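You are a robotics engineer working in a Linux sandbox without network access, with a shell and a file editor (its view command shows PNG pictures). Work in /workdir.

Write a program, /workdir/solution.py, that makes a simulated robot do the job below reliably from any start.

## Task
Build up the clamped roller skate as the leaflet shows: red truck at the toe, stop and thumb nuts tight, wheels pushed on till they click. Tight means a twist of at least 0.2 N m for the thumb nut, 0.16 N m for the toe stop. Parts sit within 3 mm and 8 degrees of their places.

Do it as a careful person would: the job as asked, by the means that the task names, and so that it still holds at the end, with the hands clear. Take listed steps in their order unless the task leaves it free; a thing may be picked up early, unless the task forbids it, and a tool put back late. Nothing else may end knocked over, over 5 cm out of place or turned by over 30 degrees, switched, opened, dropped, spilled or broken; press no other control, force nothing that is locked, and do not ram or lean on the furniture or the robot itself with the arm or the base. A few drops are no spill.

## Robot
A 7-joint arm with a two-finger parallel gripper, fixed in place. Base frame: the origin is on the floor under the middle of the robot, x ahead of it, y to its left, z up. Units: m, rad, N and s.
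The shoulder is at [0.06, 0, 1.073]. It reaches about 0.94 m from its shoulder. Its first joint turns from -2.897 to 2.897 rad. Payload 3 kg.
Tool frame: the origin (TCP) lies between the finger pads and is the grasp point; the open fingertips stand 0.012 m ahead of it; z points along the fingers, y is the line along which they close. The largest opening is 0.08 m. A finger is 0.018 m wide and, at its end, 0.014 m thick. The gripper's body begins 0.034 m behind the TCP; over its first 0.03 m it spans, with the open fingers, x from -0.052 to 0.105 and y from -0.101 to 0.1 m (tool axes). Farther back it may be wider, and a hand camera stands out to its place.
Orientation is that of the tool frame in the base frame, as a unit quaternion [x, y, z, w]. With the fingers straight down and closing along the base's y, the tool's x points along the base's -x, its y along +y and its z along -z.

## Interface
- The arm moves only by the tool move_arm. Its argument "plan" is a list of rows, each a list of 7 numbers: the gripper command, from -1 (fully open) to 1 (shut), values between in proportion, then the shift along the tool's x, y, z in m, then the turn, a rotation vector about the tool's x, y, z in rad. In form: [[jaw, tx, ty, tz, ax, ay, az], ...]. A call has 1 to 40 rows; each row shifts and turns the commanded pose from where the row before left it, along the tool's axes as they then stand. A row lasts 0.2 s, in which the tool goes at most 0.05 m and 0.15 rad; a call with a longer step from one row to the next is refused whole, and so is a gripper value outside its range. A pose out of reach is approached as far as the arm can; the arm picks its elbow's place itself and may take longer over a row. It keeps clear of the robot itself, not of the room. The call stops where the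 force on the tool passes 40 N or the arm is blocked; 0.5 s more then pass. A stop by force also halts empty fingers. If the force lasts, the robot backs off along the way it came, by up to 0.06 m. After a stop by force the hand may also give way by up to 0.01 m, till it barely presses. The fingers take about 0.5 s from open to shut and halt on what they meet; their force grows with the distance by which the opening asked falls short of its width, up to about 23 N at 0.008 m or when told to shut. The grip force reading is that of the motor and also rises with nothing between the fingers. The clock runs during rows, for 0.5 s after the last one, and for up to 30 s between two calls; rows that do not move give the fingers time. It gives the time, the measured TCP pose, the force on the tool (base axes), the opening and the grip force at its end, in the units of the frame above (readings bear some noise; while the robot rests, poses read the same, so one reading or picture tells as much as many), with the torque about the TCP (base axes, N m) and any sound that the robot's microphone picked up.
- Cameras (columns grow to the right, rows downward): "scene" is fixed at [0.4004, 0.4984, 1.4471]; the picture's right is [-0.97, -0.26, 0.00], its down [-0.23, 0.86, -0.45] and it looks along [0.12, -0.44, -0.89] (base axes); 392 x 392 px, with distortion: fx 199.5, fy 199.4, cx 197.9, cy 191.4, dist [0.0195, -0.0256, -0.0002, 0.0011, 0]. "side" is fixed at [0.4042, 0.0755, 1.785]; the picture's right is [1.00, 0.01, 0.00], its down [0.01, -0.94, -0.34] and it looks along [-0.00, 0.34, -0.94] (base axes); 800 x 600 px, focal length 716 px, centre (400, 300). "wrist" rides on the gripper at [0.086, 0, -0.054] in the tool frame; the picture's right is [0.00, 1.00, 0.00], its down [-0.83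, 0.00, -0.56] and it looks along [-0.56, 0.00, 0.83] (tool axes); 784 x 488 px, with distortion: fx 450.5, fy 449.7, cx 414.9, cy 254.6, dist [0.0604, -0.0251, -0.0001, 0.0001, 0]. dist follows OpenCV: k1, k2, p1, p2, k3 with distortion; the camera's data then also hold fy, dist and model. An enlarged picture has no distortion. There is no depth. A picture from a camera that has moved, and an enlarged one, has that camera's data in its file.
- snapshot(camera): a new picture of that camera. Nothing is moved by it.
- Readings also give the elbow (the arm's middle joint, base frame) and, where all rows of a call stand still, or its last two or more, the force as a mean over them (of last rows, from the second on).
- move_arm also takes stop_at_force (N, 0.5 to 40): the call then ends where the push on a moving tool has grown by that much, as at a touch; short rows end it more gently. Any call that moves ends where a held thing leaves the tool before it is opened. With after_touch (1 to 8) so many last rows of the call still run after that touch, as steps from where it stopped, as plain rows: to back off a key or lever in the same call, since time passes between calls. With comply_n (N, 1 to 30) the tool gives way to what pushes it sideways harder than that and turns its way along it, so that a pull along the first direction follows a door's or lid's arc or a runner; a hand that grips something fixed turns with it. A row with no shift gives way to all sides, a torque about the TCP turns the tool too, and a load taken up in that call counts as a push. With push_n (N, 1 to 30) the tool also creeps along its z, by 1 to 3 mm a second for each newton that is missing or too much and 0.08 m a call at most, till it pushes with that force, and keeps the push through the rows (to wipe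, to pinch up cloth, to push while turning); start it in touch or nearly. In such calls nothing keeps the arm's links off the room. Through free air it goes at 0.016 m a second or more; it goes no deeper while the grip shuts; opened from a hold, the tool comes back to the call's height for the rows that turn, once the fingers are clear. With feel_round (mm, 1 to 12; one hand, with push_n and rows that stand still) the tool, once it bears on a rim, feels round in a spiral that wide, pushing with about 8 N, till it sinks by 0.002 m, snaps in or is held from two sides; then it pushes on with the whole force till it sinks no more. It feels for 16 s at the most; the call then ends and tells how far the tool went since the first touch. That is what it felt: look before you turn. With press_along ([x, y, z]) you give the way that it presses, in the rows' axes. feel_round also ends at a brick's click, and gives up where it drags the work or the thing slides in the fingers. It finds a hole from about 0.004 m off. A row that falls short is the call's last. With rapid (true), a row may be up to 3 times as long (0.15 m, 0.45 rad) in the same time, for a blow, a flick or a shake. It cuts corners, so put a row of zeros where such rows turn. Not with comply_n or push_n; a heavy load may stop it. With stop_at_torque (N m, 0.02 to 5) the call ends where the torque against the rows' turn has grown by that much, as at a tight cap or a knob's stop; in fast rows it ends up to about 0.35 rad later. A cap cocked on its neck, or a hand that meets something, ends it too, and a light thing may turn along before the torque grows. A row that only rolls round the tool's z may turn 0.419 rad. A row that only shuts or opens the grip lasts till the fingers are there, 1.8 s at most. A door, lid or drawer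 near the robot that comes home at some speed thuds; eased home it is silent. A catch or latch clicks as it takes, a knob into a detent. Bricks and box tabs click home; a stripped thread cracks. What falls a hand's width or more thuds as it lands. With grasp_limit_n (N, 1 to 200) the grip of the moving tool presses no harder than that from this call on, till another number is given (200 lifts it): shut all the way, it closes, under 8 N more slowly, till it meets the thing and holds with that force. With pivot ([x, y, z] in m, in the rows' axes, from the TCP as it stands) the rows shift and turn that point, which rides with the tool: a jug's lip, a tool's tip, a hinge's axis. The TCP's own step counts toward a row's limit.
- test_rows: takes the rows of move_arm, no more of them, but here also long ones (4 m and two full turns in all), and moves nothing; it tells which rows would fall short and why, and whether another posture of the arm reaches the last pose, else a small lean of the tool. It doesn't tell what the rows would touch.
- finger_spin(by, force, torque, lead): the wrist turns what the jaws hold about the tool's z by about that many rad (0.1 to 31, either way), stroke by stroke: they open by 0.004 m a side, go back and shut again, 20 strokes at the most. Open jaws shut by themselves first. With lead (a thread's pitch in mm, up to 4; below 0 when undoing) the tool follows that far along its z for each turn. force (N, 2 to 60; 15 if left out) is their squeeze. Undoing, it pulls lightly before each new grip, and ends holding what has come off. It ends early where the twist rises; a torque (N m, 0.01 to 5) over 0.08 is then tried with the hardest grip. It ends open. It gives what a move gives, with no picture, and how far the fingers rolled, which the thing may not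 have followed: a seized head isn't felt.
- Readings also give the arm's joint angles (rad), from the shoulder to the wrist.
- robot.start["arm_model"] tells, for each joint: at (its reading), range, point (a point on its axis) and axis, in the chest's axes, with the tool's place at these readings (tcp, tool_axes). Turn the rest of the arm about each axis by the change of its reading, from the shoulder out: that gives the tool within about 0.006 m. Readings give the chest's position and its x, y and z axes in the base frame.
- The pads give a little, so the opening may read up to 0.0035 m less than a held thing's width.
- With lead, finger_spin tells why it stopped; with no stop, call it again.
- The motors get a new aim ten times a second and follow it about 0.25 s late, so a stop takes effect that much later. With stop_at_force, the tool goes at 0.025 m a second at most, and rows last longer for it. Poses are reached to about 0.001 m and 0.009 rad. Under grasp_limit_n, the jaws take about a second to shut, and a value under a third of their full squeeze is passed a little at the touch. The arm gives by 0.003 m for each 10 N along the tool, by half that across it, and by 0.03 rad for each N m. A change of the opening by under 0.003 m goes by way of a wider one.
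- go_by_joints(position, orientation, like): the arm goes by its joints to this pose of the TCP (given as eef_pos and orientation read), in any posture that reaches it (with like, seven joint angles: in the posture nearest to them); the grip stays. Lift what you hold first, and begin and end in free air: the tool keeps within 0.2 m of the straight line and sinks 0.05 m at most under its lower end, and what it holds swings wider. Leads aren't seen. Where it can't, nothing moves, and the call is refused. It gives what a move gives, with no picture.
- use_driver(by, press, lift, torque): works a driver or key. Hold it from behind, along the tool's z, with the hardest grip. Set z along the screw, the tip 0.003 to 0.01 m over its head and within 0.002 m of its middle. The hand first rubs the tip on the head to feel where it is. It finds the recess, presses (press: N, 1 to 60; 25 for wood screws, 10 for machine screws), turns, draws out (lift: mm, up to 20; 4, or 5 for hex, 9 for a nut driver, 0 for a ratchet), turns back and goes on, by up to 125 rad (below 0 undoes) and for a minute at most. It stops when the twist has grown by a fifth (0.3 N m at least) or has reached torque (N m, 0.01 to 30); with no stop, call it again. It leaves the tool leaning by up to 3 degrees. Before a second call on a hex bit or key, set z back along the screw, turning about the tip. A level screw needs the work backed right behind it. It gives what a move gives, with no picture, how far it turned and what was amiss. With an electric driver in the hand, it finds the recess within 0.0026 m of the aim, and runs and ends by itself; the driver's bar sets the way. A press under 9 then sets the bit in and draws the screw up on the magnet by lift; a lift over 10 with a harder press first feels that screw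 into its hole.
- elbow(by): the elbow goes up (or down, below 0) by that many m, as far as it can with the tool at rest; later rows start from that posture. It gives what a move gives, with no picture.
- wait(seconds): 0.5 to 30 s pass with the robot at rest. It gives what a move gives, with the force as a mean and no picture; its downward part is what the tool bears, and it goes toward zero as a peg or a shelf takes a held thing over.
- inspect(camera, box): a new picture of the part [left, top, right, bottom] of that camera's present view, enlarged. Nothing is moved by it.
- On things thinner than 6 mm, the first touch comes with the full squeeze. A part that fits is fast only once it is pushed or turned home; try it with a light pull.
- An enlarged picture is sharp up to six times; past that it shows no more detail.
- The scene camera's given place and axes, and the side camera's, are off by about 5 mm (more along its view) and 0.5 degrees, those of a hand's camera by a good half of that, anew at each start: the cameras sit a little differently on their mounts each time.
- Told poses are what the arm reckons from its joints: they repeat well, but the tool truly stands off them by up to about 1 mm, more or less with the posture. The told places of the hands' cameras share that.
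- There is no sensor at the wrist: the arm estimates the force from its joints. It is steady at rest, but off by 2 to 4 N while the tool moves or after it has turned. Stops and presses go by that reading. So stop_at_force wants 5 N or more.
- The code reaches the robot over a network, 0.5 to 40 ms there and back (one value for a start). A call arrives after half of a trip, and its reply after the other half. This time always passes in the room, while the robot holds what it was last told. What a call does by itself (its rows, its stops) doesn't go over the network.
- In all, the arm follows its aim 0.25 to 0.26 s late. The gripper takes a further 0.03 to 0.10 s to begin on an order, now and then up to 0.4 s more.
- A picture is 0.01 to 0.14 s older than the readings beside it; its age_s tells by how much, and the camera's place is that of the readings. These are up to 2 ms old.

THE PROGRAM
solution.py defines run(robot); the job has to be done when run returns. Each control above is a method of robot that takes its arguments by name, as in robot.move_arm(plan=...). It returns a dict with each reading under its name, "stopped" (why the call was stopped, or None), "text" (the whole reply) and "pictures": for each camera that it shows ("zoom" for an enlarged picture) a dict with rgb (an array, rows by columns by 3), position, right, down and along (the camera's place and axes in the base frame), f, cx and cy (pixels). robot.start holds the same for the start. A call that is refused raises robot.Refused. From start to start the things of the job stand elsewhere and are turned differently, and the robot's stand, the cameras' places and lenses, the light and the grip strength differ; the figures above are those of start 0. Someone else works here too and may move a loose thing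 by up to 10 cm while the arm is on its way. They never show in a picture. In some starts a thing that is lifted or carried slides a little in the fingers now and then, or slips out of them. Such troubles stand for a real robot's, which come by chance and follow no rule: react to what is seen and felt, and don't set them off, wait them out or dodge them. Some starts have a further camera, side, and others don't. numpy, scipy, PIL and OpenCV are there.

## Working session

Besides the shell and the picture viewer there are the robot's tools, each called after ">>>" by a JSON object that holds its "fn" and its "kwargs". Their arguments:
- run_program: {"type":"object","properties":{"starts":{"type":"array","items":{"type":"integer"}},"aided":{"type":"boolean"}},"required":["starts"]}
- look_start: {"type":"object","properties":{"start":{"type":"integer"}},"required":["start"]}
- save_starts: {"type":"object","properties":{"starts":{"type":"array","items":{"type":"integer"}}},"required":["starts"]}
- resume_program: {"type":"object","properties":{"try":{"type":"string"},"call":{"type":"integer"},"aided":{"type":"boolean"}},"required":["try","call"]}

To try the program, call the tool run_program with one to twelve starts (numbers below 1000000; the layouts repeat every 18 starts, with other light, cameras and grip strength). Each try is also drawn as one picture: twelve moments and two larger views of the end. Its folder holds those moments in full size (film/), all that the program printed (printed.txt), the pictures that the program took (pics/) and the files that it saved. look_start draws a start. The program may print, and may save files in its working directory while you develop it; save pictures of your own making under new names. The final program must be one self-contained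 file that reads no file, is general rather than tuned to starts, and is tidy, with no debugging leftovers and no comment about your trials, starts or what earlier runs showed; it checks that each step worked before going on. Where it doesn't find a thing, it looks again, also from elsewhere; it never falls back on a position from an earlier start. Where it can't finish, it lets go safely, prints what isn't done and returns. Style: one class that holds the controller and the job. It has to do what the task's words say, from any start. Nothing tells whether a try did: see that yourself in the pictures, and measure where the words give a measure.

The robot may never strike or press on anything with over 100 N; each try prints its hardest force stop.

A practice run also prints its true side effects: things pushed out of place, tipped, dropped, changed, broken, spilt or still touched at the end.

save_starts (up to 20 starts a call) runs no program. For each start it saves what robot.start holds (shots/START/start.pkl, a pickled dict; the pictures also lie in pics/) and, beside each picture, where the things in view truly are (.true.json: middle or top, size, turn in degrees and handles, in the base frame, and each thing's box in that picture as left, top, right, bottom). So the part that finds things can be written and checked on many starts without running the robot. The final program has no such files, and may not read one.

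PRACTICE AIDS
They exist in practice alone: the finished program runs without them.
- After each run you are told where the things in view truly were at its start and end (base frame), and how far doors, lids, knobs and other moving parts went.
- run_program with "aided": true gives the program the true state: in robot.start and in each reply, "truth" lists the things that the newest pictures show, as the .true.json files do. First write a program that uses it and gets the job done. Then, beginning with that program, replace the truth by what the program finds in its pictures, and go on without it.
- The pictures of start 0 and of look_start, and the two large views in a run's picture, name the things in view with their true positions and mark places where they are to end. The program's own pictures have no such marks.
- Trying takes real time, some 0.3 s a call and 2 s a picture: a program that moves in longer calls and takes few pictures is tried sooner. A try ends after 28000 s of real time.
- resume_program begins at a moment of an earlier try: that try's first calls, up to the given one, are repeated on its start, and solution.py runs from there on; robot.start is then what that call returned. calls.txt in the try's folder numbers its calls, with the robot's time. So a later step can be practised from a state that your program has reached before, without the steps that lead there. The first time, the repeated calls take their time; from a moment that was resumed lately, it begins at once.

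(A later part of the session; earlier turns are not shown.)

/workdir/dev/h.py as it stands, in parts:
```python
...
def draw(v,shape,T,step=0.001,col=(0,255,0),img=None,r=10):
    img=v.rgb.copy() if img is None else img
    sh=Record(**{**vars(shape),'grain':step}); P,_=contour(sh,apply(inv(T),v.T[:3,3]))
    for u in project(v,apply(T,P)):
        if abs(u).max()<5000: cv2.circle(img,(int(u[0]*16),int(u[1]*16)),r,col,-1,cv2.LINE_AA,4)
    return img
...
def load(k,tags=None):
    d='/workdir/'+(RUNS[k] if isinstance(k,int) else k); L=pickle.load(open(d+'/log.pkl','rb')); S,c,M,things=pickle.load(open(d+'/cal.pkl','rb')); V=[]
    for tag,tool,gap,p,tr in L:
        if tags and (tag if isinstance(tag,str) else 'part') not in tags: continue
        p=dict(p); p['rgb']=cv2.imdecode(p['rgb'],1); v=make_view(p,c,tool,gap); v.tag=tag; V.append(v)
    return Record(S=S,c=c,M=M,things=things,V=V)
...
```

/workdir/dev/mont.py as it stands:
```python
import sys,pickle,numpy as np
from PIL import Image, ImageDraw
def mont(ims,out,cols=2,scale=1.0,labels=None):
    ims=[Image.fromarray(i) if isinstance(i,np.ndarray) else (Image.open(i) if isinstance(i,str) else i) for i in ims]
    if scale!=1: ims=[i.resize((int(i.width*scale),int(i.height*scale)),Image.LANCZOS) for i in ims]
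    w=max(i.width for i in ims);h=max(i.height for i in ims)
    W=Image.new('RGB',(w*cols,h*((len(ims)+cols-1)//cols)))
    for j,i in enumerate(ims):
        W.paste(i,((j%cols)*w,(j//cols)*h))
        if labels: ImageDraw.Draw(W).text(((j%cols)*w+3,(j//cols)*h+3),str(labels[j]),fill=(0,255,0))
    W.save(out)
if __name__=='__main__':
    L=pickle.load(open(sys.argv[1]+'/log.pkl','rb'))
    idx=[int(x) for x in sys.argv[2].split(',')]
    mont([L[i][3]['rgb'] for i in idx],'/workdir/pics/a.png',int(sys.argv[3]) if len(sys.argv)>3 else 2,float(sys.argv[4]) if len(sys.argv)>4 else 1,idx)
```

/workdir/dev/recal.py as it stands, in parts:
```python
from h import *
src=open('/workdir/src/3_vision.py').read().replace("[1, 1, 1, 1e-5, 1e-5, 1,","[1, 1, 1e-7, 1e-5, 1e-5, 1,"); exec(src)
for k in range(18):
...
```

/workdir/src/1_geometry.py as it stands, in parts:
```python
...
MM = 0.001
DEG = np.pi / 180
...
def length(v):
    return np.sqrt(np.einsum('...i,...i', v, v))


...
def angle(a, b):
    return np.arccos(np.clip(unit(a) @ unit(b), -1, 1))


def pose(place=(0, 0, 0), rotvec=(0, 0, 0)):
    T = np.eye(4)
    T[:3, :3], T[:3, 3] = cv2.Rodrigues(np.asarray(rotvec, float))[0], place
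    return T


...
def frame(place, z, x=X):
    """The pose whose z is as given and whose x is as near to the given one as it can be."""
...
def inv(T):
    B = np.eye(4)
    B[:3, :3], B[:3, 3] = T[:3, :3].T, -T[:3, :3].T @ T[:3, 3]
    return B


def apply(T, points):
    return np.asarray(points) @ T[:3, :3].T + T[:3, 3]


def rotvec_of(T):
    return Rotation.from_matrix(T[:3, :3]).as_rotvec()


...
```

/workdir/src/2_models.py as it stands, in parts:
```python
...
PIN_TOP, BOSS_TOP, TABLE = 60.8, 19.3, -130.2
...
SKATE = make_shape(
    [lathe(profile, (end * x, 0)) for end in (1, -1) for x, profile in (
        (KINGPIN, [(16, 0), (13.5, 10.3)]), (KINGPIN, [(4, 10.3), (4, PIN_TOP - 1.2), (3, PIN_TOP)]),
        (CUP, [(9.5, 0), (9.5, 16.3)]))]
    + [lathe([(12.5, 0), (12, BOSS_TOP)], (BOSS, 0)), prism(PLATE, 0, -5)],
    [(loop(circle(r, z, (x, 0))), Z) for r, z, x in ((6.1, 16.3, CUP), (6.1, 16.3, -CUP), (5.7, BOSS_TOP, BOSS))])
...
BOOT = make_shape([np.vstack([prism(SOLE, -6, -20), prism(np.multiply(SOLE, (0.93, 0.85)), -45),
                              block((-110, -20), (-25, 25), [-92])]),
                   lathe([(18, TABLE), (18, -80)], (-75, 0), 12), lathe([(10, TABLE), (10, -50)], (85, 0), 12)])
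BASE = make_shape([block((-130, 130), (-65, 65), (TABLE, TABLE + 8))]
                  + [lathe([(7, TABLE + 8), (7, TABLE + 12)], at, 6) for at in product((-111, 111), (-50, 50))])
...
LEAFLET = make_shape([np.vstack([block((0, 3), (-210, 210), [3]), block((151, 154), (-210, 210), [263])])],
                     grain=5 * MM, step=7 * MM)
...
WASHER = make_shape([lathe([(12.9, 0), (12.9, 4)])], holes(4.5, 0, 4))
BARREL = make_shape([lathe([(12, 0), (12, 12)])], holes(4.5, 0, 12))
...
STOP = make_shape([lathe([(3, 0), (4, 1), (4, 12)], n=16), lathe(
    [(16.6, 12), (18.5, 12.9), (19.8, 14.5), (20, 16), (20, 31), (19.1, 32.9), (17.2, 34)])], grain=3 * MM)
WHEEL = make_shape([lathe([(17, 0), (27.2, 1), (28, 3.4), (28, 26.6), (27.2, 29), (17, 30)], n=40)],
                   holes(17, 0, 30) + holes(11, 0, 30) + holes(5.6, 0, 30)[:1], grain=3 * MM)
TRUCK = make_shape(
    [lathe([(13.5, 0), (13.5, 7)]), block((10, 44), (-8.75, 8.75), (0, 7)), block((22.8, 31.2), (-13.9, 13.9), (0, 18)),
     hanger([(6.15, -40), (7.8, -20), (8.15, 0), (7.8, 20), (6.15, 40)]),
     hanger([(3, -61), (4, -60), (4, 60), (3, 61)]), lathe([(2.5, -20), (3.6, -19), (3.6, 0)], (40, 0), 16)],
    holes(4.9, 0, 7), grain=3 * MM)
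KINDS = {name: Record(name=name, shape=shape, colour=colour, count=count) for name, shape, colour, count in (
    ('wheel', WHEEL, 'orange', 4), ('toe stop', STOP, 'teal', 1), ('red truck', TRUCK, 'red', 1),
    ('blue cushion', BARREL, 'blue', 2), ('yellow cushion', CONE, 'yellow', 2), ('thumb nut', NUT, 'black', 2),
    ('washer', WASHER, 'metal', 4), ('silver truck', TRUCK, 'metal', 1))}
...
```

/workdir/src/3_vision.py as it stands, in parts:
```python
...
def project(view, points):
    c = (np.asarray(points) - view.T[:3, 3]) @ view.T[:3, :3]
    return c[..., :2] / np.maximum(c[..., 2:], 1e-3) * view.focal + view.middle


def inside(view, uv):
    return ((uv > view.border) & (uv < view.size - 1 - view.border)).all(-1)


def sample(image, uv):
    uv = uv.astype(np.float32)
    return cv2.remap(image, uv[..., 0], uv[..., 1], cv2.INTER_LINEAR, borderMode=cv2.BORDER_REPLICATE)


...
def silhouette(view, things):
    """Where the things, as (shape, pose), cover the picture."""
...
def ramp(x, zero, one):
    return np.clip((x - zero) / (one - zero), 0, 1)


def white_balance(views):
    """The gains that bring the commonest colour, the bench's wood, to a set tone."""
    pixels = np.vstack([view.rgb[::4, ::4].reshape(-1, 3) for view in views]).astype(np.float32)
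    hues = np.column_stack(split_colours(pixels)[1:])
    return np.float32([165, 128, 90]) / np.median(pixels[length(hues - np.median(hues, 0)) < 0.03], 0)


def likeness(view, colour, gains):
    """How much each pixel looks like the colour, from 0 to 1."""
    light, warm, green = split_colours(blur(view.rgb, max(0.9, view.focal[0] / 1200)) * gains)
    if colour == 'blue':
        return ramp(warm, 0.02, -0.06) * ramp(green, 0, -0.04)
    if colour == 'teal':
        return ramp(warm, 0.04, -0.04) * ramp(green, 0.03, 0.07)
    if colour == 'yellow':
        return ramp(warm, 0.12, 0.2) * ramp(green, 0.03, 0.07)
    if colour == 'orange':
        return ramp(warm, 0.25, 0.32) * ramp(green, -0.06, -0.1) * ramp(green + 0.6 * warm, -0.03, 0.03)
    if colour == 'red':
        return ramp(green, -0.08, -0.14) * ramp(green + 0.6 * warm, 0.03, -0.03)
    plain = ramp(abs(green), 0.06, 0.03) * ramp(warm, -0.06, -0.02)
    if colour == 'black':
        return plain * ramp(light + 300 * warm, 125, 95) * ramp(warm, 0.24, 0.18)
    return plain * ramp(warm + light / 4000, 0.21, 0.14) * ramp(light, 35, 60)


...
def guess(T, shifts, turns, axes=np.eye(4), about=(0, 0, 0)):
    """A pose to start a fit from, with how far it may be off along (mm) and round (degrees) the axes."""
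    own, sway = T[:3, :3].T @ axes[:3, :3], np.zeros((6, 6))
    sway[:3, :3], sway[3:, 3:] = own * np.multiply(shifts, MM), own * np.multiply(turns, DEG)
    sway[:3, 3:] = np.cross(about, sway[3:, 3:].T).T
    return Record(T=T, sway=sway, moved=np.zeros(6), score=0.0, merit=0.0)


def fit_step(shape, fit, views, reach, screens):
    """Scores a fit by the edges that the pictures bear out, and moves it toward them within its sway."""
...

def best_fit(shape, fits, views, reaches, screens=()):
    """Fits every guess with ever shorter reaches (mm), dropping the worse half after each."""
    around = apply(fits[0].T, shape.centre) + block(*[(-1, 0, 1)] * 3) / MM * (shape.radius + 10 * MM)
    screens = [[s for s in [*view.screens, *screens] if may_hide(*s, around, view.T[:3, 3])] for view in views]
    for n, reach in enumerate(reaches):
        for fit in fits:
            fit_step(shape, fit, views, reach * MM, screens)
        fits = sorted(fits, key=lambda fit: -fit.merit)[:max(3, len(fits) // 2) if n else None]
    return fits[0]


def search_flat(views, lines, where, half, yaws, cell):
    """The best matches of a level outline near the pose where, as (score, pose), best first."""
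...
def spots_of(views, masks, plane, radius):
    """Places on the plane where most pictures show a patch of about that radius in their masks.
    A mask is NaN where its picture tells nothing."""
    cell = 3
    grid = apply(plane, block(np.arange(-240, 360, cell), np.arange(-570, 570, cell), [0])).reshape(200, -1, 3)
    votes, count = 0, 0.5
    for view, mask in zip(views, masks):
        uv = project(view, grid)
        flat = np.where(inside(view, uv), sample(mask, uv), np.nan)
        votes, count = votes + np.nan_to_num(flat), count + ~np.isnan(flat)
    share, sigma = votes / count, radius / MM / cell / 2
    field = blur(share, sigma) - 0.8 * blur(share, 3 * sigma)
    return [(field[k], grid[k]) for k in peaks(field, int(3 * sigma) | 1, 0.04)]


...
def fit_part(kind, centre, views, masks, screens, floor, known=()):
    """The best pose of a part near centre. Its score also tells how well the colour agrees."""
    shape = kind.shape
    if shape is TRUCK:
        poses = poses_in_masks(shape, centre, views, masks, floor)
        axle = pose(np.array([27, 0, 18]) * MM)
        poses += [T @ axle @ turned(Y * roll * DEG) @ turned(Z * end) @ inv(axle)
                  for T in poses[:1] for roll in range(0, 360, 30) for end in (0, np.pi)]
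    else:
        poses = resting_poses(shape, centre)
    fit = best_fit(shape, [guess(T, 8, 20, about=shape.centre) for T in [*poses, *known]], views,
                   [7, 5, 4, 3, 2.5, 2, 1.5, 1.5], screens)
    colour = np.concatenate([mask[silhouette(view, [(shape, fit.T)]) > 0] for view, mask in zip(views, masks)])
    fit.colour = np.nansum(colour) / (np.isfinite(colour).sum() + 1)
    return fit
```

```bash
cd /workdir; cat > dev/surv.py <<'EOF'
from h import *
FU=pickle.load(open('/workdir/dev/furn.pkl','rb')); G=pickle.load(open('/workdir/dev/truth.pkl','rb'))
NAME={'washer':'washer','blue':'blue cushion','yellow':'yellow cushion','nut':'thumb nut','red':'red truck','silver':'silver truck','wheel':'wheel'}
def masks_for(kind,views,gains,screens,S):
    out=[]
    for v in views:
        m=likeness(v,kind.colour,gains)
        hid=silhouette(v,v.screens+screens+([(BASE,S)] if kind.colour in('black','metal') else []))
        m[cv2.dilate(hid,np.ones((5,5)))>0]=np.nan; out.append(m)
    return out
def survey(V,S,fixed,log=None):
    gains=white_balance(V); found=[]; floor=S[2,3]+TABLE*MM
    for kind in KINDS.values():
        scr=fixed+[(p.kind.shape,p.T) for p in found]
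        masks=masks_for(kind,V,gains,scr,S); sh=kind.shape
        lift={WHEEL.radius:34,STOP.radius:22,TRUCK.radius:26,WASHER.radius:17}.get(sh.radius,12)
        spots=spots_of(V,masks,S@pose(Z*(TABLE+lift)*MM),min(sh.radius*.8,20*MM)); fits=[]
        for val,c in spots[:kind.count+3]:
            if val<.25*spots[0][0]: break
            use=[i for i,v in enumerate(V) if inside(v,project(v,c)) and np.isfinite(sample(masks[i],project(v,c)[None,None]))[0,0]]
            use=sorted(use,key=lambda i:length(V[i].T[:3,3]-c))[:4]
            if not use: continue
            f=fit_part(kind,c,[V[i] for i in use],[masks[i] for i in use],scr,floor); f.kind=kind; f.val=val; f.n=len(use); fits.append(f)
        fits.sort(key=lambda f:-f.score*min(f.colour,.5)); mine=[]
        for f in fits:
            f.taken=len(mine)<kind.count and all(length(apply(f.T,sh.centre)-apply(g.T,sh.centre))>.016 for g in mine)
            if f.taken: mine.append(f)
        found+=mine
        if log is not None: log+=fits
    return found
def err(f,k):
    sh=f.kind.shape; best=None
    for kd,T,sc,t in G[k]:
        if NAME[kd]!=f.kind.name: continue
        d=length(apply(T,sh.centre)-apply(f.T,sh.centre))*1000
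        a=length(rotvec_of(inv(T)@f.T)) if sh is TRUCK else angle(T[:3,2],f.T[:3,2])
        if sh is WASHER or sh is BARREL: a=min(a,np.pi-a)
        if best is None or d<best[0]: best=(d,a/DEG)
    return best or (-1,-1)
if __name__=='__main__':
  R={}
  for k in eval(sys.argv[1]):
    D=load(k,['survey']); t=time.time(); log=[]
    fixed=[(BOOT,D.S),(SKATE,D.S),(LEAFLET,FU[k][2])]
    R[k]=[(f.kind.name,f.T) for f in survey(D.V,D.S,fixed,log)]; s=f'{k} {time.time()-t:.0f}s n={len(R[k])}'
    for f in log:
        d,a=err(f,k)
        if (f.taken and (d>2.5 or a>8 or f.score<.4 or f.colour<.3 or d<0)) or (not f.taken and f.score*min(f.colour,.5)>.12 and d>5): s+=f" | {'' if f.taken else 'x '}{f.kind.name[:6]} v{f.val:.2f} n{f.n} s{f.score:.2f} c{f.colour:.2f} e{d:.0f}/{a:.0f}"+(f' t{angle(f.T[:3,2],Z)/DEG:.0f}' if d<0 else '')
    print(s,flush=True); pickle.dump(R[k],open(f'/workdir/dev/surv{k}.pkl','wb'))
EOF
(timeout 560 python3 dev/surv.py "range(0,18,2)" > /tmp/a.txt 2>&1 & timeout 560 python3 dev/surv.py "range(1,18,2)" > /tmp/b.txt 2>&1; wait); cat /tmp/a.txt /tmp/b.txt
```

```text
0 20s n=17 | wheel v0.51 n4 s0.24 c0.55 e18/2 | wheel v0.47 n4 s0.23 c0.53 e18/174 | wheel v0.48 n4 s0.23 c0.57 e16/90 | wheel v0.45 n4 s0.22 c0.53 e15/89 | toe st v0.59 n4 s0.59 c0.75 e-1/-1 t86 | red tr v0.50 n4 s0.47 c0.69 e20/178 | x yellow v0.35 n2 s0.43 c0.40 e210/115 | x yellow v0.31 n2 s0.44 c0.35 e267/129 | x thumb  v0.39 n1 s0.44 c0.81 e346/41 | x thumb  v0.39 n1 s0.34 c0.96 e370/146 | x thumb  v0.40 n1 s0.25 c0.87 e487/19 | washer v0.37 n1 s0.59 c0.99 e370/40 | x washer v0.37 n1 s0.34 c0.90 e330/12 | x washer v0.40 n4 s0.34 c0.83 e94/90 | silver v0.50 n4 s0.39 c0.84 e4/10 | x silver v0.41 n2 s0.34 c0.94 e702/122
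2 18s n=17 | wheel v0.41 n4 s0.25 c0.54 e19/86 | wheel v0.47 n4 s0.24 c0.57 e15/178 | wheel v0.48 n4 s0.24 c0.67 e11/170 | wheel v0.47 n4 s0.22 c0.62 e15/79 | toe st v0.61 n4 s0.66 c0.82 e-1/-1 t6 | red tr v0.54 n4 s0.37 c0.80 e1/14 | x yellow v0.30 n2 s0.52 c0.34 e471/143 | x yellow v0.32 n2 s0.45 c0.38 e412/78 | thumb  v0.59 n4 s0.58 c0.88 e3/2 | x thumb  v0.39 n1 s0.38 c0.87 e426/19 | x thumb  v0.40 n1 s0.37 c0.94 e395/93 | x thumb  v0.39 n1 s0.36 c0.72 e363/73 | x washer v0.35 n1 s0.45 c0.89 e315/19 | x washer v0.42 n4 s0.37 c0.95 e116/87 | x washer v0.42 n4 s0.33 c0.91 e116/86 | x silver v0.33 n1 s0.50 c0.91 e618/64 | x silver v0.36 n2 s0.26 c1.00 e393/82
4 16s n=17 | wheel v0.48 n4 s0.23 c0.59 e15/79 | wheel v0.44 n4 s0.23 c0.49 e19/87 | wheel v0.52 n4 s0.22 c0.72 e21/126 | wheel v0.42 n3 s0.21 c0.52 e20/57 | toe st v0.62 n4 s0.61 c0.81 e-1/-1 t10 | red tr v0.52 n4 s0.37 c0.71 e14/175 | x blue c v0.29 n2 s0.39 c0.36 e205/89 | yellow v0.58 n4 s0.74 c0.87 e3/0 | x yellow v0.26 n2 s0.38 c0.32 e390/167 | x thumb  v0.40 n1 s0.48 c0.66 e311/39 | x thumb  v0.41 n4 s0.31 c0.48 e225/88 | x thumb  v0.37 n1 s0.25 c0.94 e485/77 | x washer v0.37 n1 s0.59 c0.99 e345/40 | x washer v0.42 n4 s0.39 c0.74 e155/43 | x washer v0.37 n2 s0.34 c0.77 e297/76 | silver v0.38 n1 s0.40 c0.96 e690/148 | x silver v0.36 n1 s0.35 c0.91 e778/109 | x silver v0.37 n1 s0.32 c0.81 e339/176 | x silver v0.38 n2 s0.24 c0.79 e313/50
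6 18s n=17 | wheel v0.49 n4 s0.29 c0.65 e12/2 | wheel v0.50 n3 s0.23 c0.58 e13/72 | wheel v0.45 n4 s0.22 c0.60 e16/1 | wheel v0.48 n4 s0.22 c0.57 e17/19 | toe st v0.52 n3 s0.42 c0.68 e-1/-1 t86 | red tr v0.49 n4 s0.38 c0.71 e19/163 | blue c v0.60 n4 s0.62 c0.66 e3/2 | x yellow v0.35 n2 s0.47 c0.41 e340/95 | x yellow v0.27 n2 s0.54 c0.31 e404/112 | x yellow v0.26 n2 s0.40 c0.36 e384/86 | thumb  v0.58 n3 s0.58 c0.87 e3/4 | x thumb  v0.37 n1 s0.46 c0.64 e329/144 | x thumb  v0.40 n1 s0.33 c0.74 e307/75 | x thumb  v0.39 n1 s0.27 c0.82 e312/54 | x washer v0.39 n3 s0.39 c0.87 e94/35 | x washer v0.41 n3 s0.35 c0.79 e72/49 | x washer v0.36 n2 s0.33 c0.75 e313/83 | silver v0.35 n1 s0.52 c0.90 e306/87 | x silver v0.34 n1 s0.49 c0.97 e683/164 | x silver v0.45 n3 s0.34 c0.65 e18/117 | x silver v0.37 n2 s0.27 c1.00 e294/165
8 22s n=17 | wheel v0.46 n4 s0.27 c0.65 e13/160 | wheel v0.48 n4 s0.26 c0.66 e11/177 | wheel v0.40 n4 s0.25 c0.54 e17/84 | wheel v0.45 n3 s0.25 c0.58 e16/8 | toe st v0.63 n4 s0.48 c0.82 e-1/-1 t175 | red tr v0.51 n4 s0.42 c0.71 e16/168 | x yellow v0.29 n2 s0.46 c0.33 e575/143 | x yellow v0.34 n2 s0.41 c0.34 e506/95 | thumb  v0.60 n4 s0.60 c0.88 e4/2 | x thumb  v0.39 n1 s0.45 c0.77 e303/44 | x thumb  v0.42 n1 s0.43 c0.82 e340/89 | washer v0.44 n4 s0.56 c0.89 e0/15 | washer v0.40 n4 s0.34 c0.84 e128/27 | x washer v0.45 n4 s0.32 c0.83 e116/33 | washer v0.46 n4 s0.32 c0.61 e8/87 | x washer v0.37 n1 s0.31 c0.88 e368/20 | x washer v0.43 n4 s0.28 c0.83 e10/87 | silver v0.43 n4 s0.42 c0.70 e16/180 | x silver v0.38 n2 s0.30 c1.00 e403/170 | x silver v0.39 n1 s0.28 c0.74 e378/147
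10 20s n=17 | wheel v0.37 n4 s0.25 c0.51 e20/81 | wheel v0.43 n4 s0.24 c0.50 e18/103 | wheel v0.49 n4 s0.23 c0.62 e16/70 | wheel v0.47 n4 s0.22 c0.57 e15/70 | toe st v0.57 n3 s0.55 c0.73 e-1/-1 t87 | x yellow v0.29 n2 s0.39 c0.34 e374/145 | x thumb  v0.37 n1 s0.48 c0.66 e263/40 | x thumb  v0.41 n1 s0.41 c0.73 e279/46 | x thumb  v0.39 n1 s0.29 c0.88 e467/79 | washer v0.46 n3 s0.61 c0.86 e1/8 | x washer v0.45 n4 s0.39 c0.88 e74/28 | x washer v0.37 n2 s0.39 c0.88 e297/38 | x washer v0.39 n4 s0.31 c0.95 e108/32 | x silver v0.35 n1 s0.41 c0.99 e369/145 | x silver v0.36 n1 s0.29 c0.85 e806/72
12 22s n=17 | wheel v0.46 n4 s0.23 c0.59 e15/3 | wheel v0.47 n4 s0.22 c0.57 e14/89 | wheel v0.45 n4 s0.22 c0.54 e18/147 | wheel v0.42 n4 s0.22 c0.51 e20/179 | toe st v0.62 n4 s0.66 c0.84 e-1/-1 t6 | x yellow v0.34 n2 s0.43 c0.43 e369/98 | x yellow v0.37 n2 s0.37 c0.42 e308/72 | x yellow v0.26 n2 s0.41 c0.36 e345/75 | x thumb  v0.40 n1 s0.42 c0.73 e297/144 | x thumb  v0.41 n1 s0.36 c0.80 e333/92 | washer v0.36 n1 s0.57 c0.99 e370/39 | washer v0.35 n1 s0.42 c0.88 e341/17 | x washer v0.39 n3 s0.38 c0.78 e70/50 | x washer v0.42 n4 s0.32 c0.90 e12/85 | silver v0.47 n4 s0.35 c0.80 e2/18 | x silver v0.39 n2 s0.29 c0.99 e357/159 | x silver v0.39 n1 s0.26 c0.96 e349/134
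14 24s n=17 | wheel v0.46 n3 s0.25 c0.53 e17/87 | wheel v0.43 n3 s0.23 c0.56 e19/93 | wheel v0.47 n4 s0.22 c0.53 e16/88 | wheel v0.41 n3 s0.22 c0.58 e16/1 | toe st v0.62 n4 s0.73 c0.81 e-1/-1 t5 | red tr v0.52 n4 s0.46 c0.71 e18/179 | x yellow v0.28 n2 s0.44 c0.38 e460/98 | x yellow v0.33 n2 s0.42 c0.37 e409/79 | thumb  v0.52 n4 s0.52 c0.63 e3/76 | x thumb  v0.39 n1 s0.46 c0.79 e308/139 | x thumb  v0.39 n1 s0.36 c0.92 e332/33 | x thumb  v0.39 n1 s0.25 c0.85 e499/41 | washer v0.42 n1 s0.47 c0.99 e454/31 | x washer v0.42 n4 s0.35 c0.84 e142/40 | x washer v0.39 n4 s0.29 c0.88 e125/90 | silver v0.52 n4 s0.45 c0.77 e9/180 | x silver v0.37 n2 s0.30 c1.00 e396/151 | x silver v0.38 n1 s0.27 c0.94 e400/55
16 22s n=17 | wheel v0.45 n4 s0.25 c0.57 e14/24 | wheel v0.46 n4 s0.24 c0.52 e19/178 | wheel v0.47 n4 s0.22 c0.60 e14/4 | wheel v0.38 n4 s0.22 c0.54 e20/111 | toe st v0.63 n4 s0.73 c0.81 e-1/-1 t5 | red tr v0.51 n4 s0.38 c0.73 e16/159 | x yellow v0.35 n2 s0.45 c0.38 e208/80 | x yellow v0.30 n2 s0.41 c0.31 e229/102 | x yellow v0.26 n2 s0.37 c0.33 e219/114 | thumb  v0.61 n4 s0.71 c0.92 e3/3 | x thumb  v0.37 n1 s0.59 c0.76 e237/34 | x thumb  v0.41 n1 s0.36 c0.92 e196/31 | x thumb  v0.38 n1 s0.27 c0.92 e493/51 | washer v0.44 n4 s0.61 c0.90 e0/11 | washer v0.47 n4 s0.42 c0.74 e3/39 | x washer v0.40 n4 s0.40 c0.72 e71/12 | x washer v0.42 n2 s0.30 c0.96 e244/83 | x washer v0.37 n1 s0.29 c0.97 e374/25 | silver v0.48 n4 s0.42 c0.77 e18/180 | x silver v0.38 n2 s0.37 c1.00 e395/138 | x silver v0.40 n2 s0.33 c0.94 e799/144 | x silver v0.40 n1 s0.24 c0.99 e337/170
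1 21s n=17 | wheel v0.46 n4 s0.25 c0.63 e12/4 | wheel v0.47 n4 s0.23 c0.57 e15/88 | wheel v0.47 n4 s0.22 c0.55 e15/90 | wheel v0.45 n4 s0.21 c0.57 e17/86 | toe st v0.59 n4 s0.62 c0.82 e-1/-1 t8 | x yellow v0.32 n2 s0.54 c0.34 e291/143 | x yellow v0.33 n2 s0.44 c0.32 e225/124 | x thumb  v0.42 n1 s0.42 c0.91 e314/80 | x thumb  v0.41 n1 s0.36 c0.66 e256/76 | x thumb  v0.37 n1 s0.30 c0.76 e459/78 | washer v0.40 n4 s0.54 c0.94 e69/11 | washer v0.43 n4 s0.48 c0.90 e3/35 | x washer v0.40 n4 s0.36 c0.92 e83/38 | x washer v0.37 n4 s0.31 c0.88 e74/86 | silver v0.39 n1 s0.52 c0.91 e399/163 | x silver v0.39 n2 s0.35 c0.95 e726/73
3 20s n=17 | wheel v0.45 n4 s0.23 c0.50 e19/2 | wheel v0.45 n4 s0.23 c0.57 e15/4 | wheel v0.45 n4 s0.23 c0.62 e14/3 | wheel v0.47 n4 s0.21 c0.55 e17/2 | toe st v0.56 n4 s0.53 c0.72 e-1/-1 t87 | red tr v0.54 n4 s0.39 c0.75 e1/14 | x blue c v0.29 n2 s0.38 c0.34 e125/89 | x yellow v0.32 n2 s0.44 c0.38 e505/77 | x yellow v0.27 n2 s0.39 c0.34 e546/86 | x thumb  v0.42 n4 s0.32 c0.51 e212/39 | x thumb  v0.36 n1 s0.30 c0.74 e312/143 | x thumb  v0.41 n1 s0.30 c0.63 e303/100 | x washer v0.43 n4 s0.37 c0.97 e107/44 | x washer v0.42 n4 s0.30 c0.94 e87/23 | x washer v0.36 n2 s0.29 c0.89 e347/39 | silver v0.38 n1 s0.49 c0.92 e555/172 | x silver v0.56 n4 s0.30 c0.75 e19/168 | x silver v0.37 n1 s0.27 c0.98 e456/132 | x silver v0.39 n2 s0.25 c0.99 e431/90
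5 18s n=17 | wheel v0.48 n4 s0.21 c0.58 e20/109 | wheel v0.35 n4 s0.23 c0.45 e17/17 | wheel v0.45 n4 s0.21 c0.48 e20/179 | wheel v0.45 n4 s0.22 c0.46 e19/13 | toe st v0.62 n4 s0.64 c0.76 e-1/-1 t5 | red tr v0.50 n4 s0.41 c0.71 e22/144 | x yellow v0.33 n2 s0.43 c0.37 e436/79 | x yellow v0.27 n2 s0.48 c0.32 e495/37 | x yellow v0.26 n2 s0.37 c0.34 e477/86 | x thumb  v0.38 n1 s0.37 c0.71 e344/139 | x thumb  v0.41 n1 s0.36 c0.62 e306/75 | x thumb  v0.39 n1 s0.31 c0.89 e479/80 | washer v0.47 n4 s0.47 c0.89 e2/35 | x washer v0.44 n4 s0.29 c0.91 e119/89 | silver v0.52 n4 s0.45 c0.82 e4/9 | x silver v0.36 n1 s0.27 c0.69 e442/163 | x silver v0.40 n1 s0.26 c0.83 e261/161 | x silver v0.36 n2 s0.26 c1.00 e426/132
7 19s n=17 | wheel v0.45 n4 s0.22 c0.58 e17/5 | wheel v0.51 n4 s0.22 c0.62 e19/142 | wheel v0.47 n4 s0.22 c0.54 e18/176 | wheel v0.46 n3 s0.21 c0.54 e17/84 | toe st v0.62 n4 s0.63 c0.77 e-1/-1 t7 | red tr v0.52 n4 s0.44 c0.70 e18/177 | x yellow v0.29 n2 s0.42 c0.41 e426/100 | x thumb  v0.42 n1 s0.46 c0.93 e371/3 | x thumb  v0.38 n1 s0.35 c0.79 e298/57 | x thumb  v0.39 n1 s0.25 c0.84 e465/98 | x washer v0.41 n4 s0.45 c0.83 e131/15 | x washer v0.36 n2 s0.39 c0.69 e306/79 | x washer v0.38 n4 s0.38 c0.74 e137/38 | x silver v0.36 n1 s0.55 c0.90 e293/167 | x silver v0.35 n1 s0.42 c0.92 e678/160 | x silver v0.37 n2 s0.32 c1.00 e331/154
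9 20s n=17 | wheel v0.47 n4 s0.28 c0.65 e12/158 | wheel v0.47 n4 s0.26 c0.63 e14/177 | wheel v0.45 n4 s0.24 c0.52 e21/68 | wheel v0.44 n4 s0.23 c0.62 e13/3 | toe st v0.61 n3 s0.69 c0.84 e-1/-1 t6 | x yellow v0.31 n2 s0.38 c0.43 e316/98 | x yellow v0.33 n2 s0.40 c0.34 e260/98 | x thumb  v0.37 n1 s0.52 c0.70 e348/140 | x thumb  v0.37 n1 s0.32 c0.80 e307/76 | washer v0.43 n4 s0.47 c0.89 e2/31 | washer v0.46 n4 s0.41 c0.71 e2/47 | x washer v0.43 n4 s0.34 c0.87 e9/89 | x washer v0.43 n4 s0.34 c0.93 e182/5 | x washer v0.36 n1 s0.28 c0.93 e366/10 | x silver v0.37 n1 s0.39 c0.79 e435/123 | x silver v0.38 n2 s0.28 c0.99 e443/66
11 22s n=17 | wheel v0.45 n3 s0.24 c0.51 e16/88 | wheel v0.39 n3 s0.22 c0.50 e19/65 | wheel v0.48 n4 s0.22 c0.63 e13/179 | wheel v0.42 n4 s0.21 c0.55 e19/94 | toe st v0.55 n3 s0.69 c0.74 e-1/-1 t48 | red tr v0.53 n4 s0.39 c0.80 e2/14 | x yellow v0.28 n2 s0.53 c0.30 e386/143 | x yellow v0.26 n2 s0.39 c0.34 e361/82 | x yellow v0.34 n2 s0.43 c0.31 e317/124 | thumb  v0.55 n3 s0.60 c0.75 e1/11 | x thumb  v0.40 n1 s0.32 c0.72 e309/36 | x thumb  v0.38 n1 s0.30 c0.89 e351/102 | x washer v0.43 n4 s0.33 c0.97 e113/40 | x washer v0.41 n4 s0.32 c0.97 e89/34 | x washer v0.42 n4 s0.29 c0.92 e76/33 | silver v0.52 n4 s0.33 c0.81 e28/113 | x silver v0.38 n1 s0.30 c0.84 e769/77 | x silver v0.36 n2 s0.25 c0.99 e389/66
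13 22s n=17 | wheel v0.49 n4 s0.24 c0.55 e17/6 | wheel v0.43 n3 s0.24 c0.54 e18/7 | wheel v0.45 n4 s0.24 c0.54 e19/174 | wheel v0.46 n3 s0.23 c0.56 e16/109 | toe st v0.60 n4 s0.70 c0.84 e-1/-1 t5 | x blue c v0.31 n2 s0.35 c0.34 e200/41 | x yellow v0.31 n2 s0.43 c0.41 e163/96 | x yellow v0.35 n2 s0.44 c0.39 e119/80 | x thumb  v0.41 n1 s0.44 c0.87 e323/95 | x thumb  v0.34 n1 s0.39 c0.68 e376/139 | washer v0.35 n1 s0.48 c0.73 e324/49 | washer v0.43 n4 s0.48 c0.87 e2/32 | x washer v0.45 n4 s0.39 c0.70 e8/80 | x washer v0.41 n4 s0.38 c0.74 e72/25 | x washer v0.36 n1 s0.28 c0.96 e348/29 | silver v0.38 n1 s0.41 c0.68 e331/156 | x silver v0.40 n2 s0.34 c1.00 e340/155
15 22s n=17 | wheel v0.48 n4 s0.27 c0.66 e11/3 | wheel v0.47 n4 s0.25 c0.58 e16/20 | wheel v0.46 n4 s0.25 c0.61 e14/176 | wheel v0.47 n4 s0.21 c0.62 e15/3 | toe st v0.63 n4 s0.72 c0.85 e-1/-1 t5 | red tr v0.51 n4 s0.42 c0.73 e18/170 | x yellow v0.37 n2 s0.44 c0.37 e450/125 | x yellow v0.34 n2 s0.37 c0.34 e514/38 | x thumb  v0.40 n1 s0.48 c0.64 e311/49 | x thumb  v0.37 n1 s0.40 c0.82 e304/44 | x thumb  v0.36 n1 s0.34 c0.83 e396/142 | x washer v0.42 n3 s0.42 c0.89 e150/38 | x washer v0.38 n3 s0.41 c0.96 e174/37 | x washer v0.39 n4 s0.38 c0.95 e165/39 | silver v0.38 n1 s0.51 c0.93 e594/137 | x silver v0.54 n4 s0.35 c0.85 e30/178 | x silver v0.39 n2 s0.29 c1.00 e465/45
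17 24s n=17 | wheel v0.47 n4 s0.25 c0.66 e11/1 | wheel v0.41 n4 s0.24 c0.58 e15/177 | wheel v0.47 n4 s0.24 c0.65 e13/176 | wheel v0.47 n4 s0.22 c0.58 e19/97 | toe st v0.62 n4 s0.60 c0.82 e-1/-1 t45 | red tr v0.56 n4 s0.31 c0.71 e29/171 | x yellow v0.36 n2 s0.41 c0.44 e380/150 | x yellow v0.33 n2 s0.38 c0.35 e441/38 | x yellow v0.25 n2 s0.37 c0.36 e407/82 | x thumb  v0.34 n1 s0.33 c0.95 e121/35 | x thumb  v0.42 n1 s0.33 c0.55 e305/80 | x thumb  v0.38 n1 s0.25 c0.78 e462/42 | washer v0.39 n4 s0.39 c0.93 e92/21 | x washer v0.47 n4 s0.35 c0.69 e7/88 | x washer v0.37 n4 s0.26 c0.95 e77/29 | x washer v0.43 n4 s0.25 c0.74 e90/78 | x silver v0.36 n1 s0.32 c0.88 e460/141 | x silver v0.37 n2 s0.32 c1.00 e405/145
```

```bash
cd /workdir; cat > dev/t12.py <<'EOF'
from surv import *
k=0; D=load(k,['survey']); R=pickle.load(open(f'dev/surv{k}.pkl','rb')); g=white_balance(D.V); ims=[]
for v in (D.V[1],D.V[3]):
    im=v.rgb.copy()
    for n,T in R: im=draw(v,KINDS[n].shape,T,.003,img=im,r=6)
    ims.append(im); ims.append((np.dstack([likeness(v,c,g) for c in('orange','metal','black')])*255).astype(np.uint8))
mont(ims,'pics/a.png',2,1)
EOF
python3 dev/t12.py
```

```text
(no output)
```

View /workdir/pics/a.png

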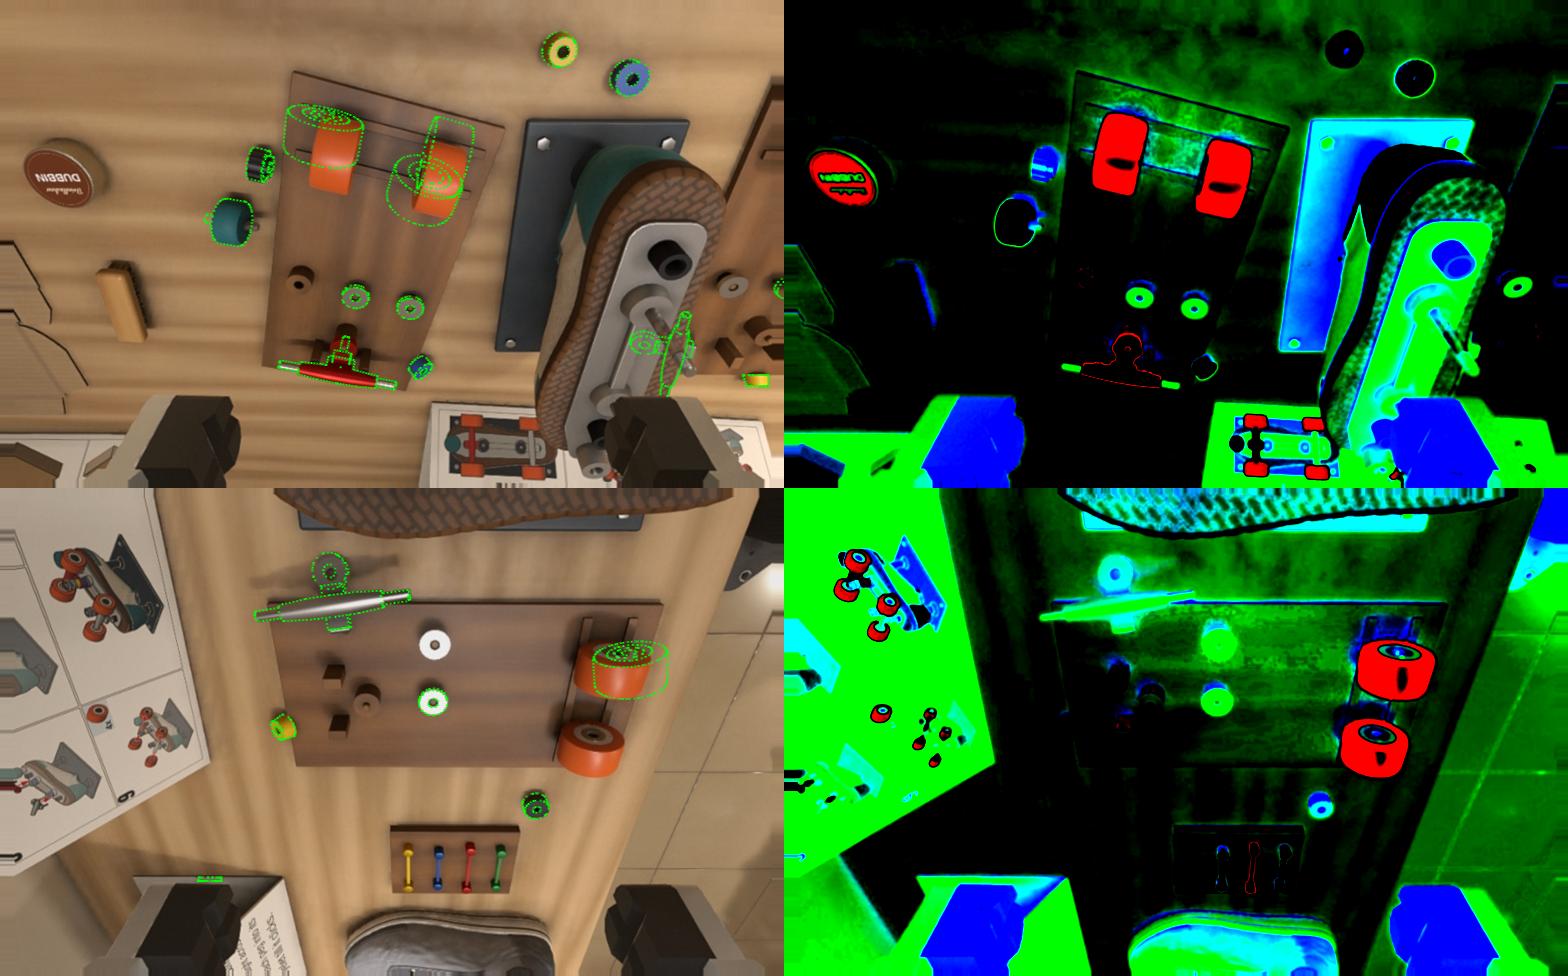

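```bash
cd /workdir; python3 - <<'EOF'
s=open('src/3_vision.py').read()
s=s.replace('''def best_fit(shape, fits, views, reaches, screens=()):
    """Fits every guess with ever shorter reaches (mm), dropping the worse half after each."""
''','''def colour_inside(shape, T, view, mask):
    """The mask's sum over the shape's silhouette and the silhouette's known area, in square mm."""
    corners = [np.rint(project(view, apply(T, piece.corners))).clip(-2000, 2000).astype(np.int32) for piece in shape.pieces]
    low, high = np.vstack(corners).min(0).clip(0), np.vstack(corners).max(0).clip(0) + 1
    part = mask[low[1]:high[1], low[0]:high[0]]
    if not part.size:
        return np.zeros(2)
    cover = np.zeros(part.shape, np.uint8)
    for uv in corners:
        cv2.fillConvexPoly(cover, cv2.convexHull(uv - low), 1)
    values = part[(cover > 0) & np.isfinite(part)]
    return np.array([values.sum(), len(values)]) * (length(T[:3, 3] - view.T[:3, 3]) / view.focal[0] / MM) ** 2


def best_fit(shape, fits, views, reaches, screens=(), masks=()):
    """Fits every guess with ever shorter reaches (mm), dropping the worse half after each.
    With masks of the shape's colour, covering that colour counts too."""
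''')
s=s.replace('''            fit_step(shape, fit, views, reach * MM, screens)
''','''            fit_step(shape, fit, views, reach * MM, screens)
            if n and masks:
                total, area = sum(colour_inside(shape, fit.T, view, mask) for view, mask in zip(views, masks))
                fit.colour = total / (area + 1)
                fit.merit += (total - 0.4 * area) / (4 * shape.grain / MM)
''')
s=s.replace("return plain * ramp(warm + light / 4000, 0.21, 0.14) * ramp(light, 35, 60)","return plain * ramp(warm + light / 4000, 0.21, 0.14) * ramp(light, 35, 60) * ramp(green, -0.03, -0.012)")
s=s.replace("np.arange(-240, 360, cell), np.arange(-570, 570, cell), [0])).reshape(200, -1, 3)","np.arange(-210, 330, cell), np.arange(-540, 540, cell), [0])).reshape(180, -1, 3)")
s=s.replace("votes, count = 0, 0.5","votes, count = 0, 1")
s=s.replace("share, sigma = votes / count, radius / MM / cell / 2","share, sigma = votes / count * (count > 2), radius / MM / cell / 2")
i=s.index("    fit = best_fit(shape, [guess(T, 8, 20")
s=s[:i]+'''    return best_fit(shape, [guess(T, 8, 20, about=shape.centre) for T in [*poses, *known]], views,
                    [7, 5, 4, 3, 2.5, 2, 1.5, 1.5], screens, masks)

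'''
s=s.replace('''near centre. Its score also tells how well the colour agrees."""''','''near centre, trying the known poses too."""''')
open('src/3_vision.py','w').write(s)
s=open('dev/surv.py').read()
i=s.index("def survey"); j=s.index("def err")
s=s[:i]+'''def homes(kind,boards):
    mm=lambda *a:np.array(a)*MM
    if kind.shape is WASHER: return [B@pose(mm(25,y,10)) for B,side in zip(boards,(-1,1)) for y in (0,55*side)]
    if kind.shape is WHEEL: return [B@frame(mm(-121,y+15*side,28),-side*Y) for B,side in zip(boards,(-1,1)) for y in (-40,40)]
    if kind.shape is TRUCK: return [B@pose(mm(85,0,20)) for B in boards]
    return []
def survey(V,S,fixed,boards,log=None):
    gains=white_balance(V); found=[]; floor=S[2,3]+TABLE*MM
    for kind in KINDS.values():
        scr=fixed+[(p.kind.shape,p.T) for p in found]
        masks=masks_for(kind,V,gains,scr,S); sh=kind.shape
        lift={WHEEL.radius:34,STOP.radius:22,TRUCK.radius:26,WASHER.radius:8}.get(sh.radius,12)
        spots=spots_of(V,masks,S@pose(Z*(TABLE+lift)*MM),min(sh.radius,32*MM)); fits=[]
        def attempt(c,T=None):
            if any(length(apply(f.T,sh.centre)-c)<.6*sh.radius and f.score>.45 for f in fits): return
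            use=[i for i,v in enumerate(V) if inside(v,project(v,c)) and np.isfinite(sample(masks[i],project(v,c)[None,None]))[0,0]]
            use=sorted(use,key=lambda i:length(V[i].T[:3,3]-c))[:4]
            if len(use)<2: return
            W,M=[V[i] for i in use],[masks[i] for i in use]
            f=fit_part(kind,c,W,M,scr,floor) if T is None else best_fit(sh,[guess(T,1.5,2)],W,[3,2,1.5],scr,M)
            f.kind=kind; f.n=len(use); f.rank=f.merit/(len(use)+1); f.home=T is not None
            if f.colour>.25: fits.append(f)
        for T in homes(kind,boards): attempt(apply(T,sh.centre),T)
        for val,c in spots[:kind.count+3]:
            if val>.25*spots[0][0]: attempt(c)
        fits.sort(key=lambda f:-f.rank); mine=[]
        for f in fits:
            f.dup=not all(length(apply(f.T,sh.centre)-apply(g.T,sh.centre))>sh.radius for g in mine)
            f.taken=len(mine)<kind.count and not f.dup
            if f.taken: mine.append(f)
        found+=mine
        if log is not None: log+=fits
    return found
'''+s[j:s.index("if __name__")]+'''if __name__=='__main__':
  for k in eval(sys.argv[1]):
    D=load(k,['survey']); t=time.time(); log=[]
    fixed=[(BOOT,D.S),(SKATE,D.S),(LEAFLET,FU[k][2])]
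    R=[(f.kind.name,f.T) for f in survey(D.V,D.S,fixed,FU[k][:2],log)]; s=f'{k} {time.time()-t:.0f}s n={len(R)}'
    for f in log:
        d,a=err(f,k)
        if f.taken and (d>4 or a>15): s+=f" | {f.kind.name[:6]} n{f.n} s{f.score:.2f} c{f.colour:.2f} e{d:.0f}/{a:.0f}"
    print(s,flush=True); pickle.dump(R,open(f'/workdir/dev/surv{k}.pkl','wb')); pickle.dump([(f.kind.name,f.taken,f.dup,f.rank,f.score,f.colour,*err(f,k)) for f in log],open(f'/tmp/slog{k}.pkl','wb'))
'''
open('dev/surv.py','w').write(s)
EOF
cat > dev/par.sh <<'EOF'
#!/bin/bash
(timeout 560 python3 $1 "range(0,18,2)" > /tmp/a.txt 2>&1 & timeout 560 python3 $1 "range(1,18,2)" > /tmp/b.txt 2>&1; wait); cat /tmp/a.txt /tmp/b.txt
EOF
chmod +x dev/par.sh; dev/par.sh dev/surv.py
cat > dev/slog.py <<'EOF'
import pickle,numpy as np
L=[x for k in range(18) for x in pickle.load(open(f'/tmp/slog{k}.pkl','rb'))]
for n in dict.fromkeys(x[0] for x in L):
    t=np.array([x[3:6] for x in L if x[0]==n and x[1] and x[6]<25]); f=np.array([x[3:6] for x in L if x[0]==n and not x[2] and (x[6]>25 or (x[6]<0 and not x[1]))]+[(0,0,0)])
    print(n,'true min',t.min(0).round(2),'med',np.median(t,0).round(2),'false max',f.max(0).round(2))
EOF
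python3 dev/slog.py
```

```text
0 16s n=17 | wheel n4 s0.65 c0.83 e1/169 | wheel n4 s0.59 c0.76 e2/170 | wheel n4 s0.64 c0.84 e1/179 | wheel n3 s0.58 c0.83 e1/179 | silver n2 s0.23 c0.97 e448/128
2 19s n=17 | wheel n4 s0.74 c0.79 e0/180 | wheel n4 s0.72 c0.86 e0/180 | wheel n4 s0.67 c0.81 e0/180 | washer n4 s0.57 c0.91 e115/24 | silver n2 s0.22 c1.00 e431/81
4 17s n=17 | wheel n4 s0.68 c0.77 e0/180 | wheel n4 s0.72 c0.80 e0/180 | wheel n4 s0.67 c0.74 e0/180 | washer n2 s0.25 c1.00 e382/79 | silver n2 s0.27 c1.00 e380/118
6 15s n=17 | wheel n3 s0.65 c0.81 e2/180 | wheel n4 s0.63 c0.83 e2/171 | wheel n4 s0.62 c0.84 e1/180 | washer n2 s0.32 c0.90 e419/78 | silver n2 s0.23 c1.00 e327/167
8 16s n=17 | wheel n4 s0.72 c0.86 e1/170 | wheel n4 s0.63 c0.77 e0/179 | blue c n2 s0.26 c0.71 e5/36 | washer n2 s0.17 c1.00 e409/62 | washer n2 s0.16 c0.99 e378/35 | washer n4 s0.54 c0.65 e120/23 | silver n4 s0.43 c0.68 e15/180
10 19s n=17 | wheel n4 s0.69 c0.76 e0/180 | wheel n4 s0.70 c0.79 e0/179 | wheel n4 s0.70 c0.74 e0/180 | washer n4 s0.55 c0.80 e74/26 | silver n2 s0.23 c1.00 e378/74
12 18s n=17 | wheel n4 s0.72 c0.79 e0/180 | wheel n4 s0.68 c0.84 e0/180 | wheel n4 s0.71 c0.83 e0/180 | silver n2 s0.23 c1.00 e354/91
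14 17s n=17 | wheel n4 s0.75 c0.79 e0/180 | wheel n4 s0.72 c0.86 e0/180 | wheel n3 s0.75 c0.79 e1/180 | thumb  n4 s0.52 c0.61 e3/76 | washer n2 s0.30 c1.00 e357/76 | silver n2 s0.31 c1.00 e424/85
16 14s n=17 | wheel n4 s0.78 c0.75 e1/171 | wheel n4 s0.74 c0.84 e1/169 | silver n2 s0.28 c0.97 e367/166
1 19s n=17 | wheel n4 s0.67 c0.79 e0/180 | wheel n4 s0.70 c0.85 e1/180 | wheel n4 s0.62 c0.76 e1/180 | wheel n4 s0.61 c0.83 e0/180 | red tr n4 s0.29 c0.75 e6/13
3 19s n=17 | wheel n4 s0.67 c0.79 e0/180 | wheel n4 s0.60 c0.84 e0/179 | wheel n4 s0.64 c0.79 e0/180 | washer n2 s0.28 c1.00 e419/69 | silver n2 s0.19 c0.98 e468/111
5 17s n=17 | wheel n4 s0.73 c0.71 e1/179 | washer n2 s0.29 c0.90 e435/81
7 16s n=17 | wheel n4 s0.64 c0.78 e0/179 | wheel n4 s0.73 c0.83 e0/180 | wheel n3 s0.65 c0.82 e1/179 | washer n2 s0.27 c1.00 e366/60 | silver n2 s0.26 c1.00 e387/87
9 19s n=17 | wheel n4 s0.69 c0.77 e1/170 | wheel n4 s0.63 c0.85 e1/174 | wheel n4 s0.67 c0.83 e1/168 | washer n2 s0.29 c0.94 e453/75 | silver n2 s0.25 c1.00 e457/68
11 20s n=17 | wheel n4 s0.62 c0.79 e0/179 | wheel n4 s0.64 c0.85 e1/179 | wheel n3 s0.72 c0.78 e1/180 | washer n4 s0.58 c0.90 e81/18 | silver n2 s0.22 c1.00 e424/87
13 17s n=17 | wheel n4 s0.75 c0.85 e1/169 | wheel n4 s0.75 c0.83 e1/177 | washer n2 s0.33 c0.91 e450/76 | silver n2 s0.24 c1.00 e347/82
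15 16s n=17 | wheel n4 s0.74 c0.79 e0/178 | wheel n4 s0.78 c0.84 e1/175 | wheel n4 s0.68 c0.85 e0/174 | silver n2 s0.21 c1.00 e487/101
17 19s n=17 | wheel n4 s0.75 c0.79 e0/180 | wheel n4 s0.72 c0.83 e1/180 | wheel n4 s0.71 c0.86 e0/180 | red tr n4 s0.32 c0.76 e8/22 | washer n2 s0.24 c0.93 e430/78 | silver n2 s0.22 c1.00 e450/159
wheel true min [87.66  0.58  0.52] med [140.27   0.69   0.79] false max [8.41 0.34 0.43]
toe stop true min [38.4   0.42  0.68] med [69.12  0.65  0.81] false max [0 0 0]
red truck true min [64.21  0.29  0.73] med [120.4    0.53   0.75] false max [0 0 0]
blue cushion true min [10.01  0.26  0.67] med [58.92  0.72  0.8 ] false max [5.45 0.39 0.38]
yellow cushion true min [44.54  0.64  0.68] med [63.03  0.77  0.9 ] false max [11.13  0.47  0.47]
thumb nut true min [38.92  0.5   0.61] med [64.98  0.7   0.8 ] false max [20.52  0.42  0.62]
washer true min [40.12  0.59  0.63] med [50.33  0.73  0.76] false max [54.28  0.58  1.  ]
silver truck true min [71.96  0.43  0.68] med [129.86   0.51   0.84] false max [150.45   0.4    1.  ]
```

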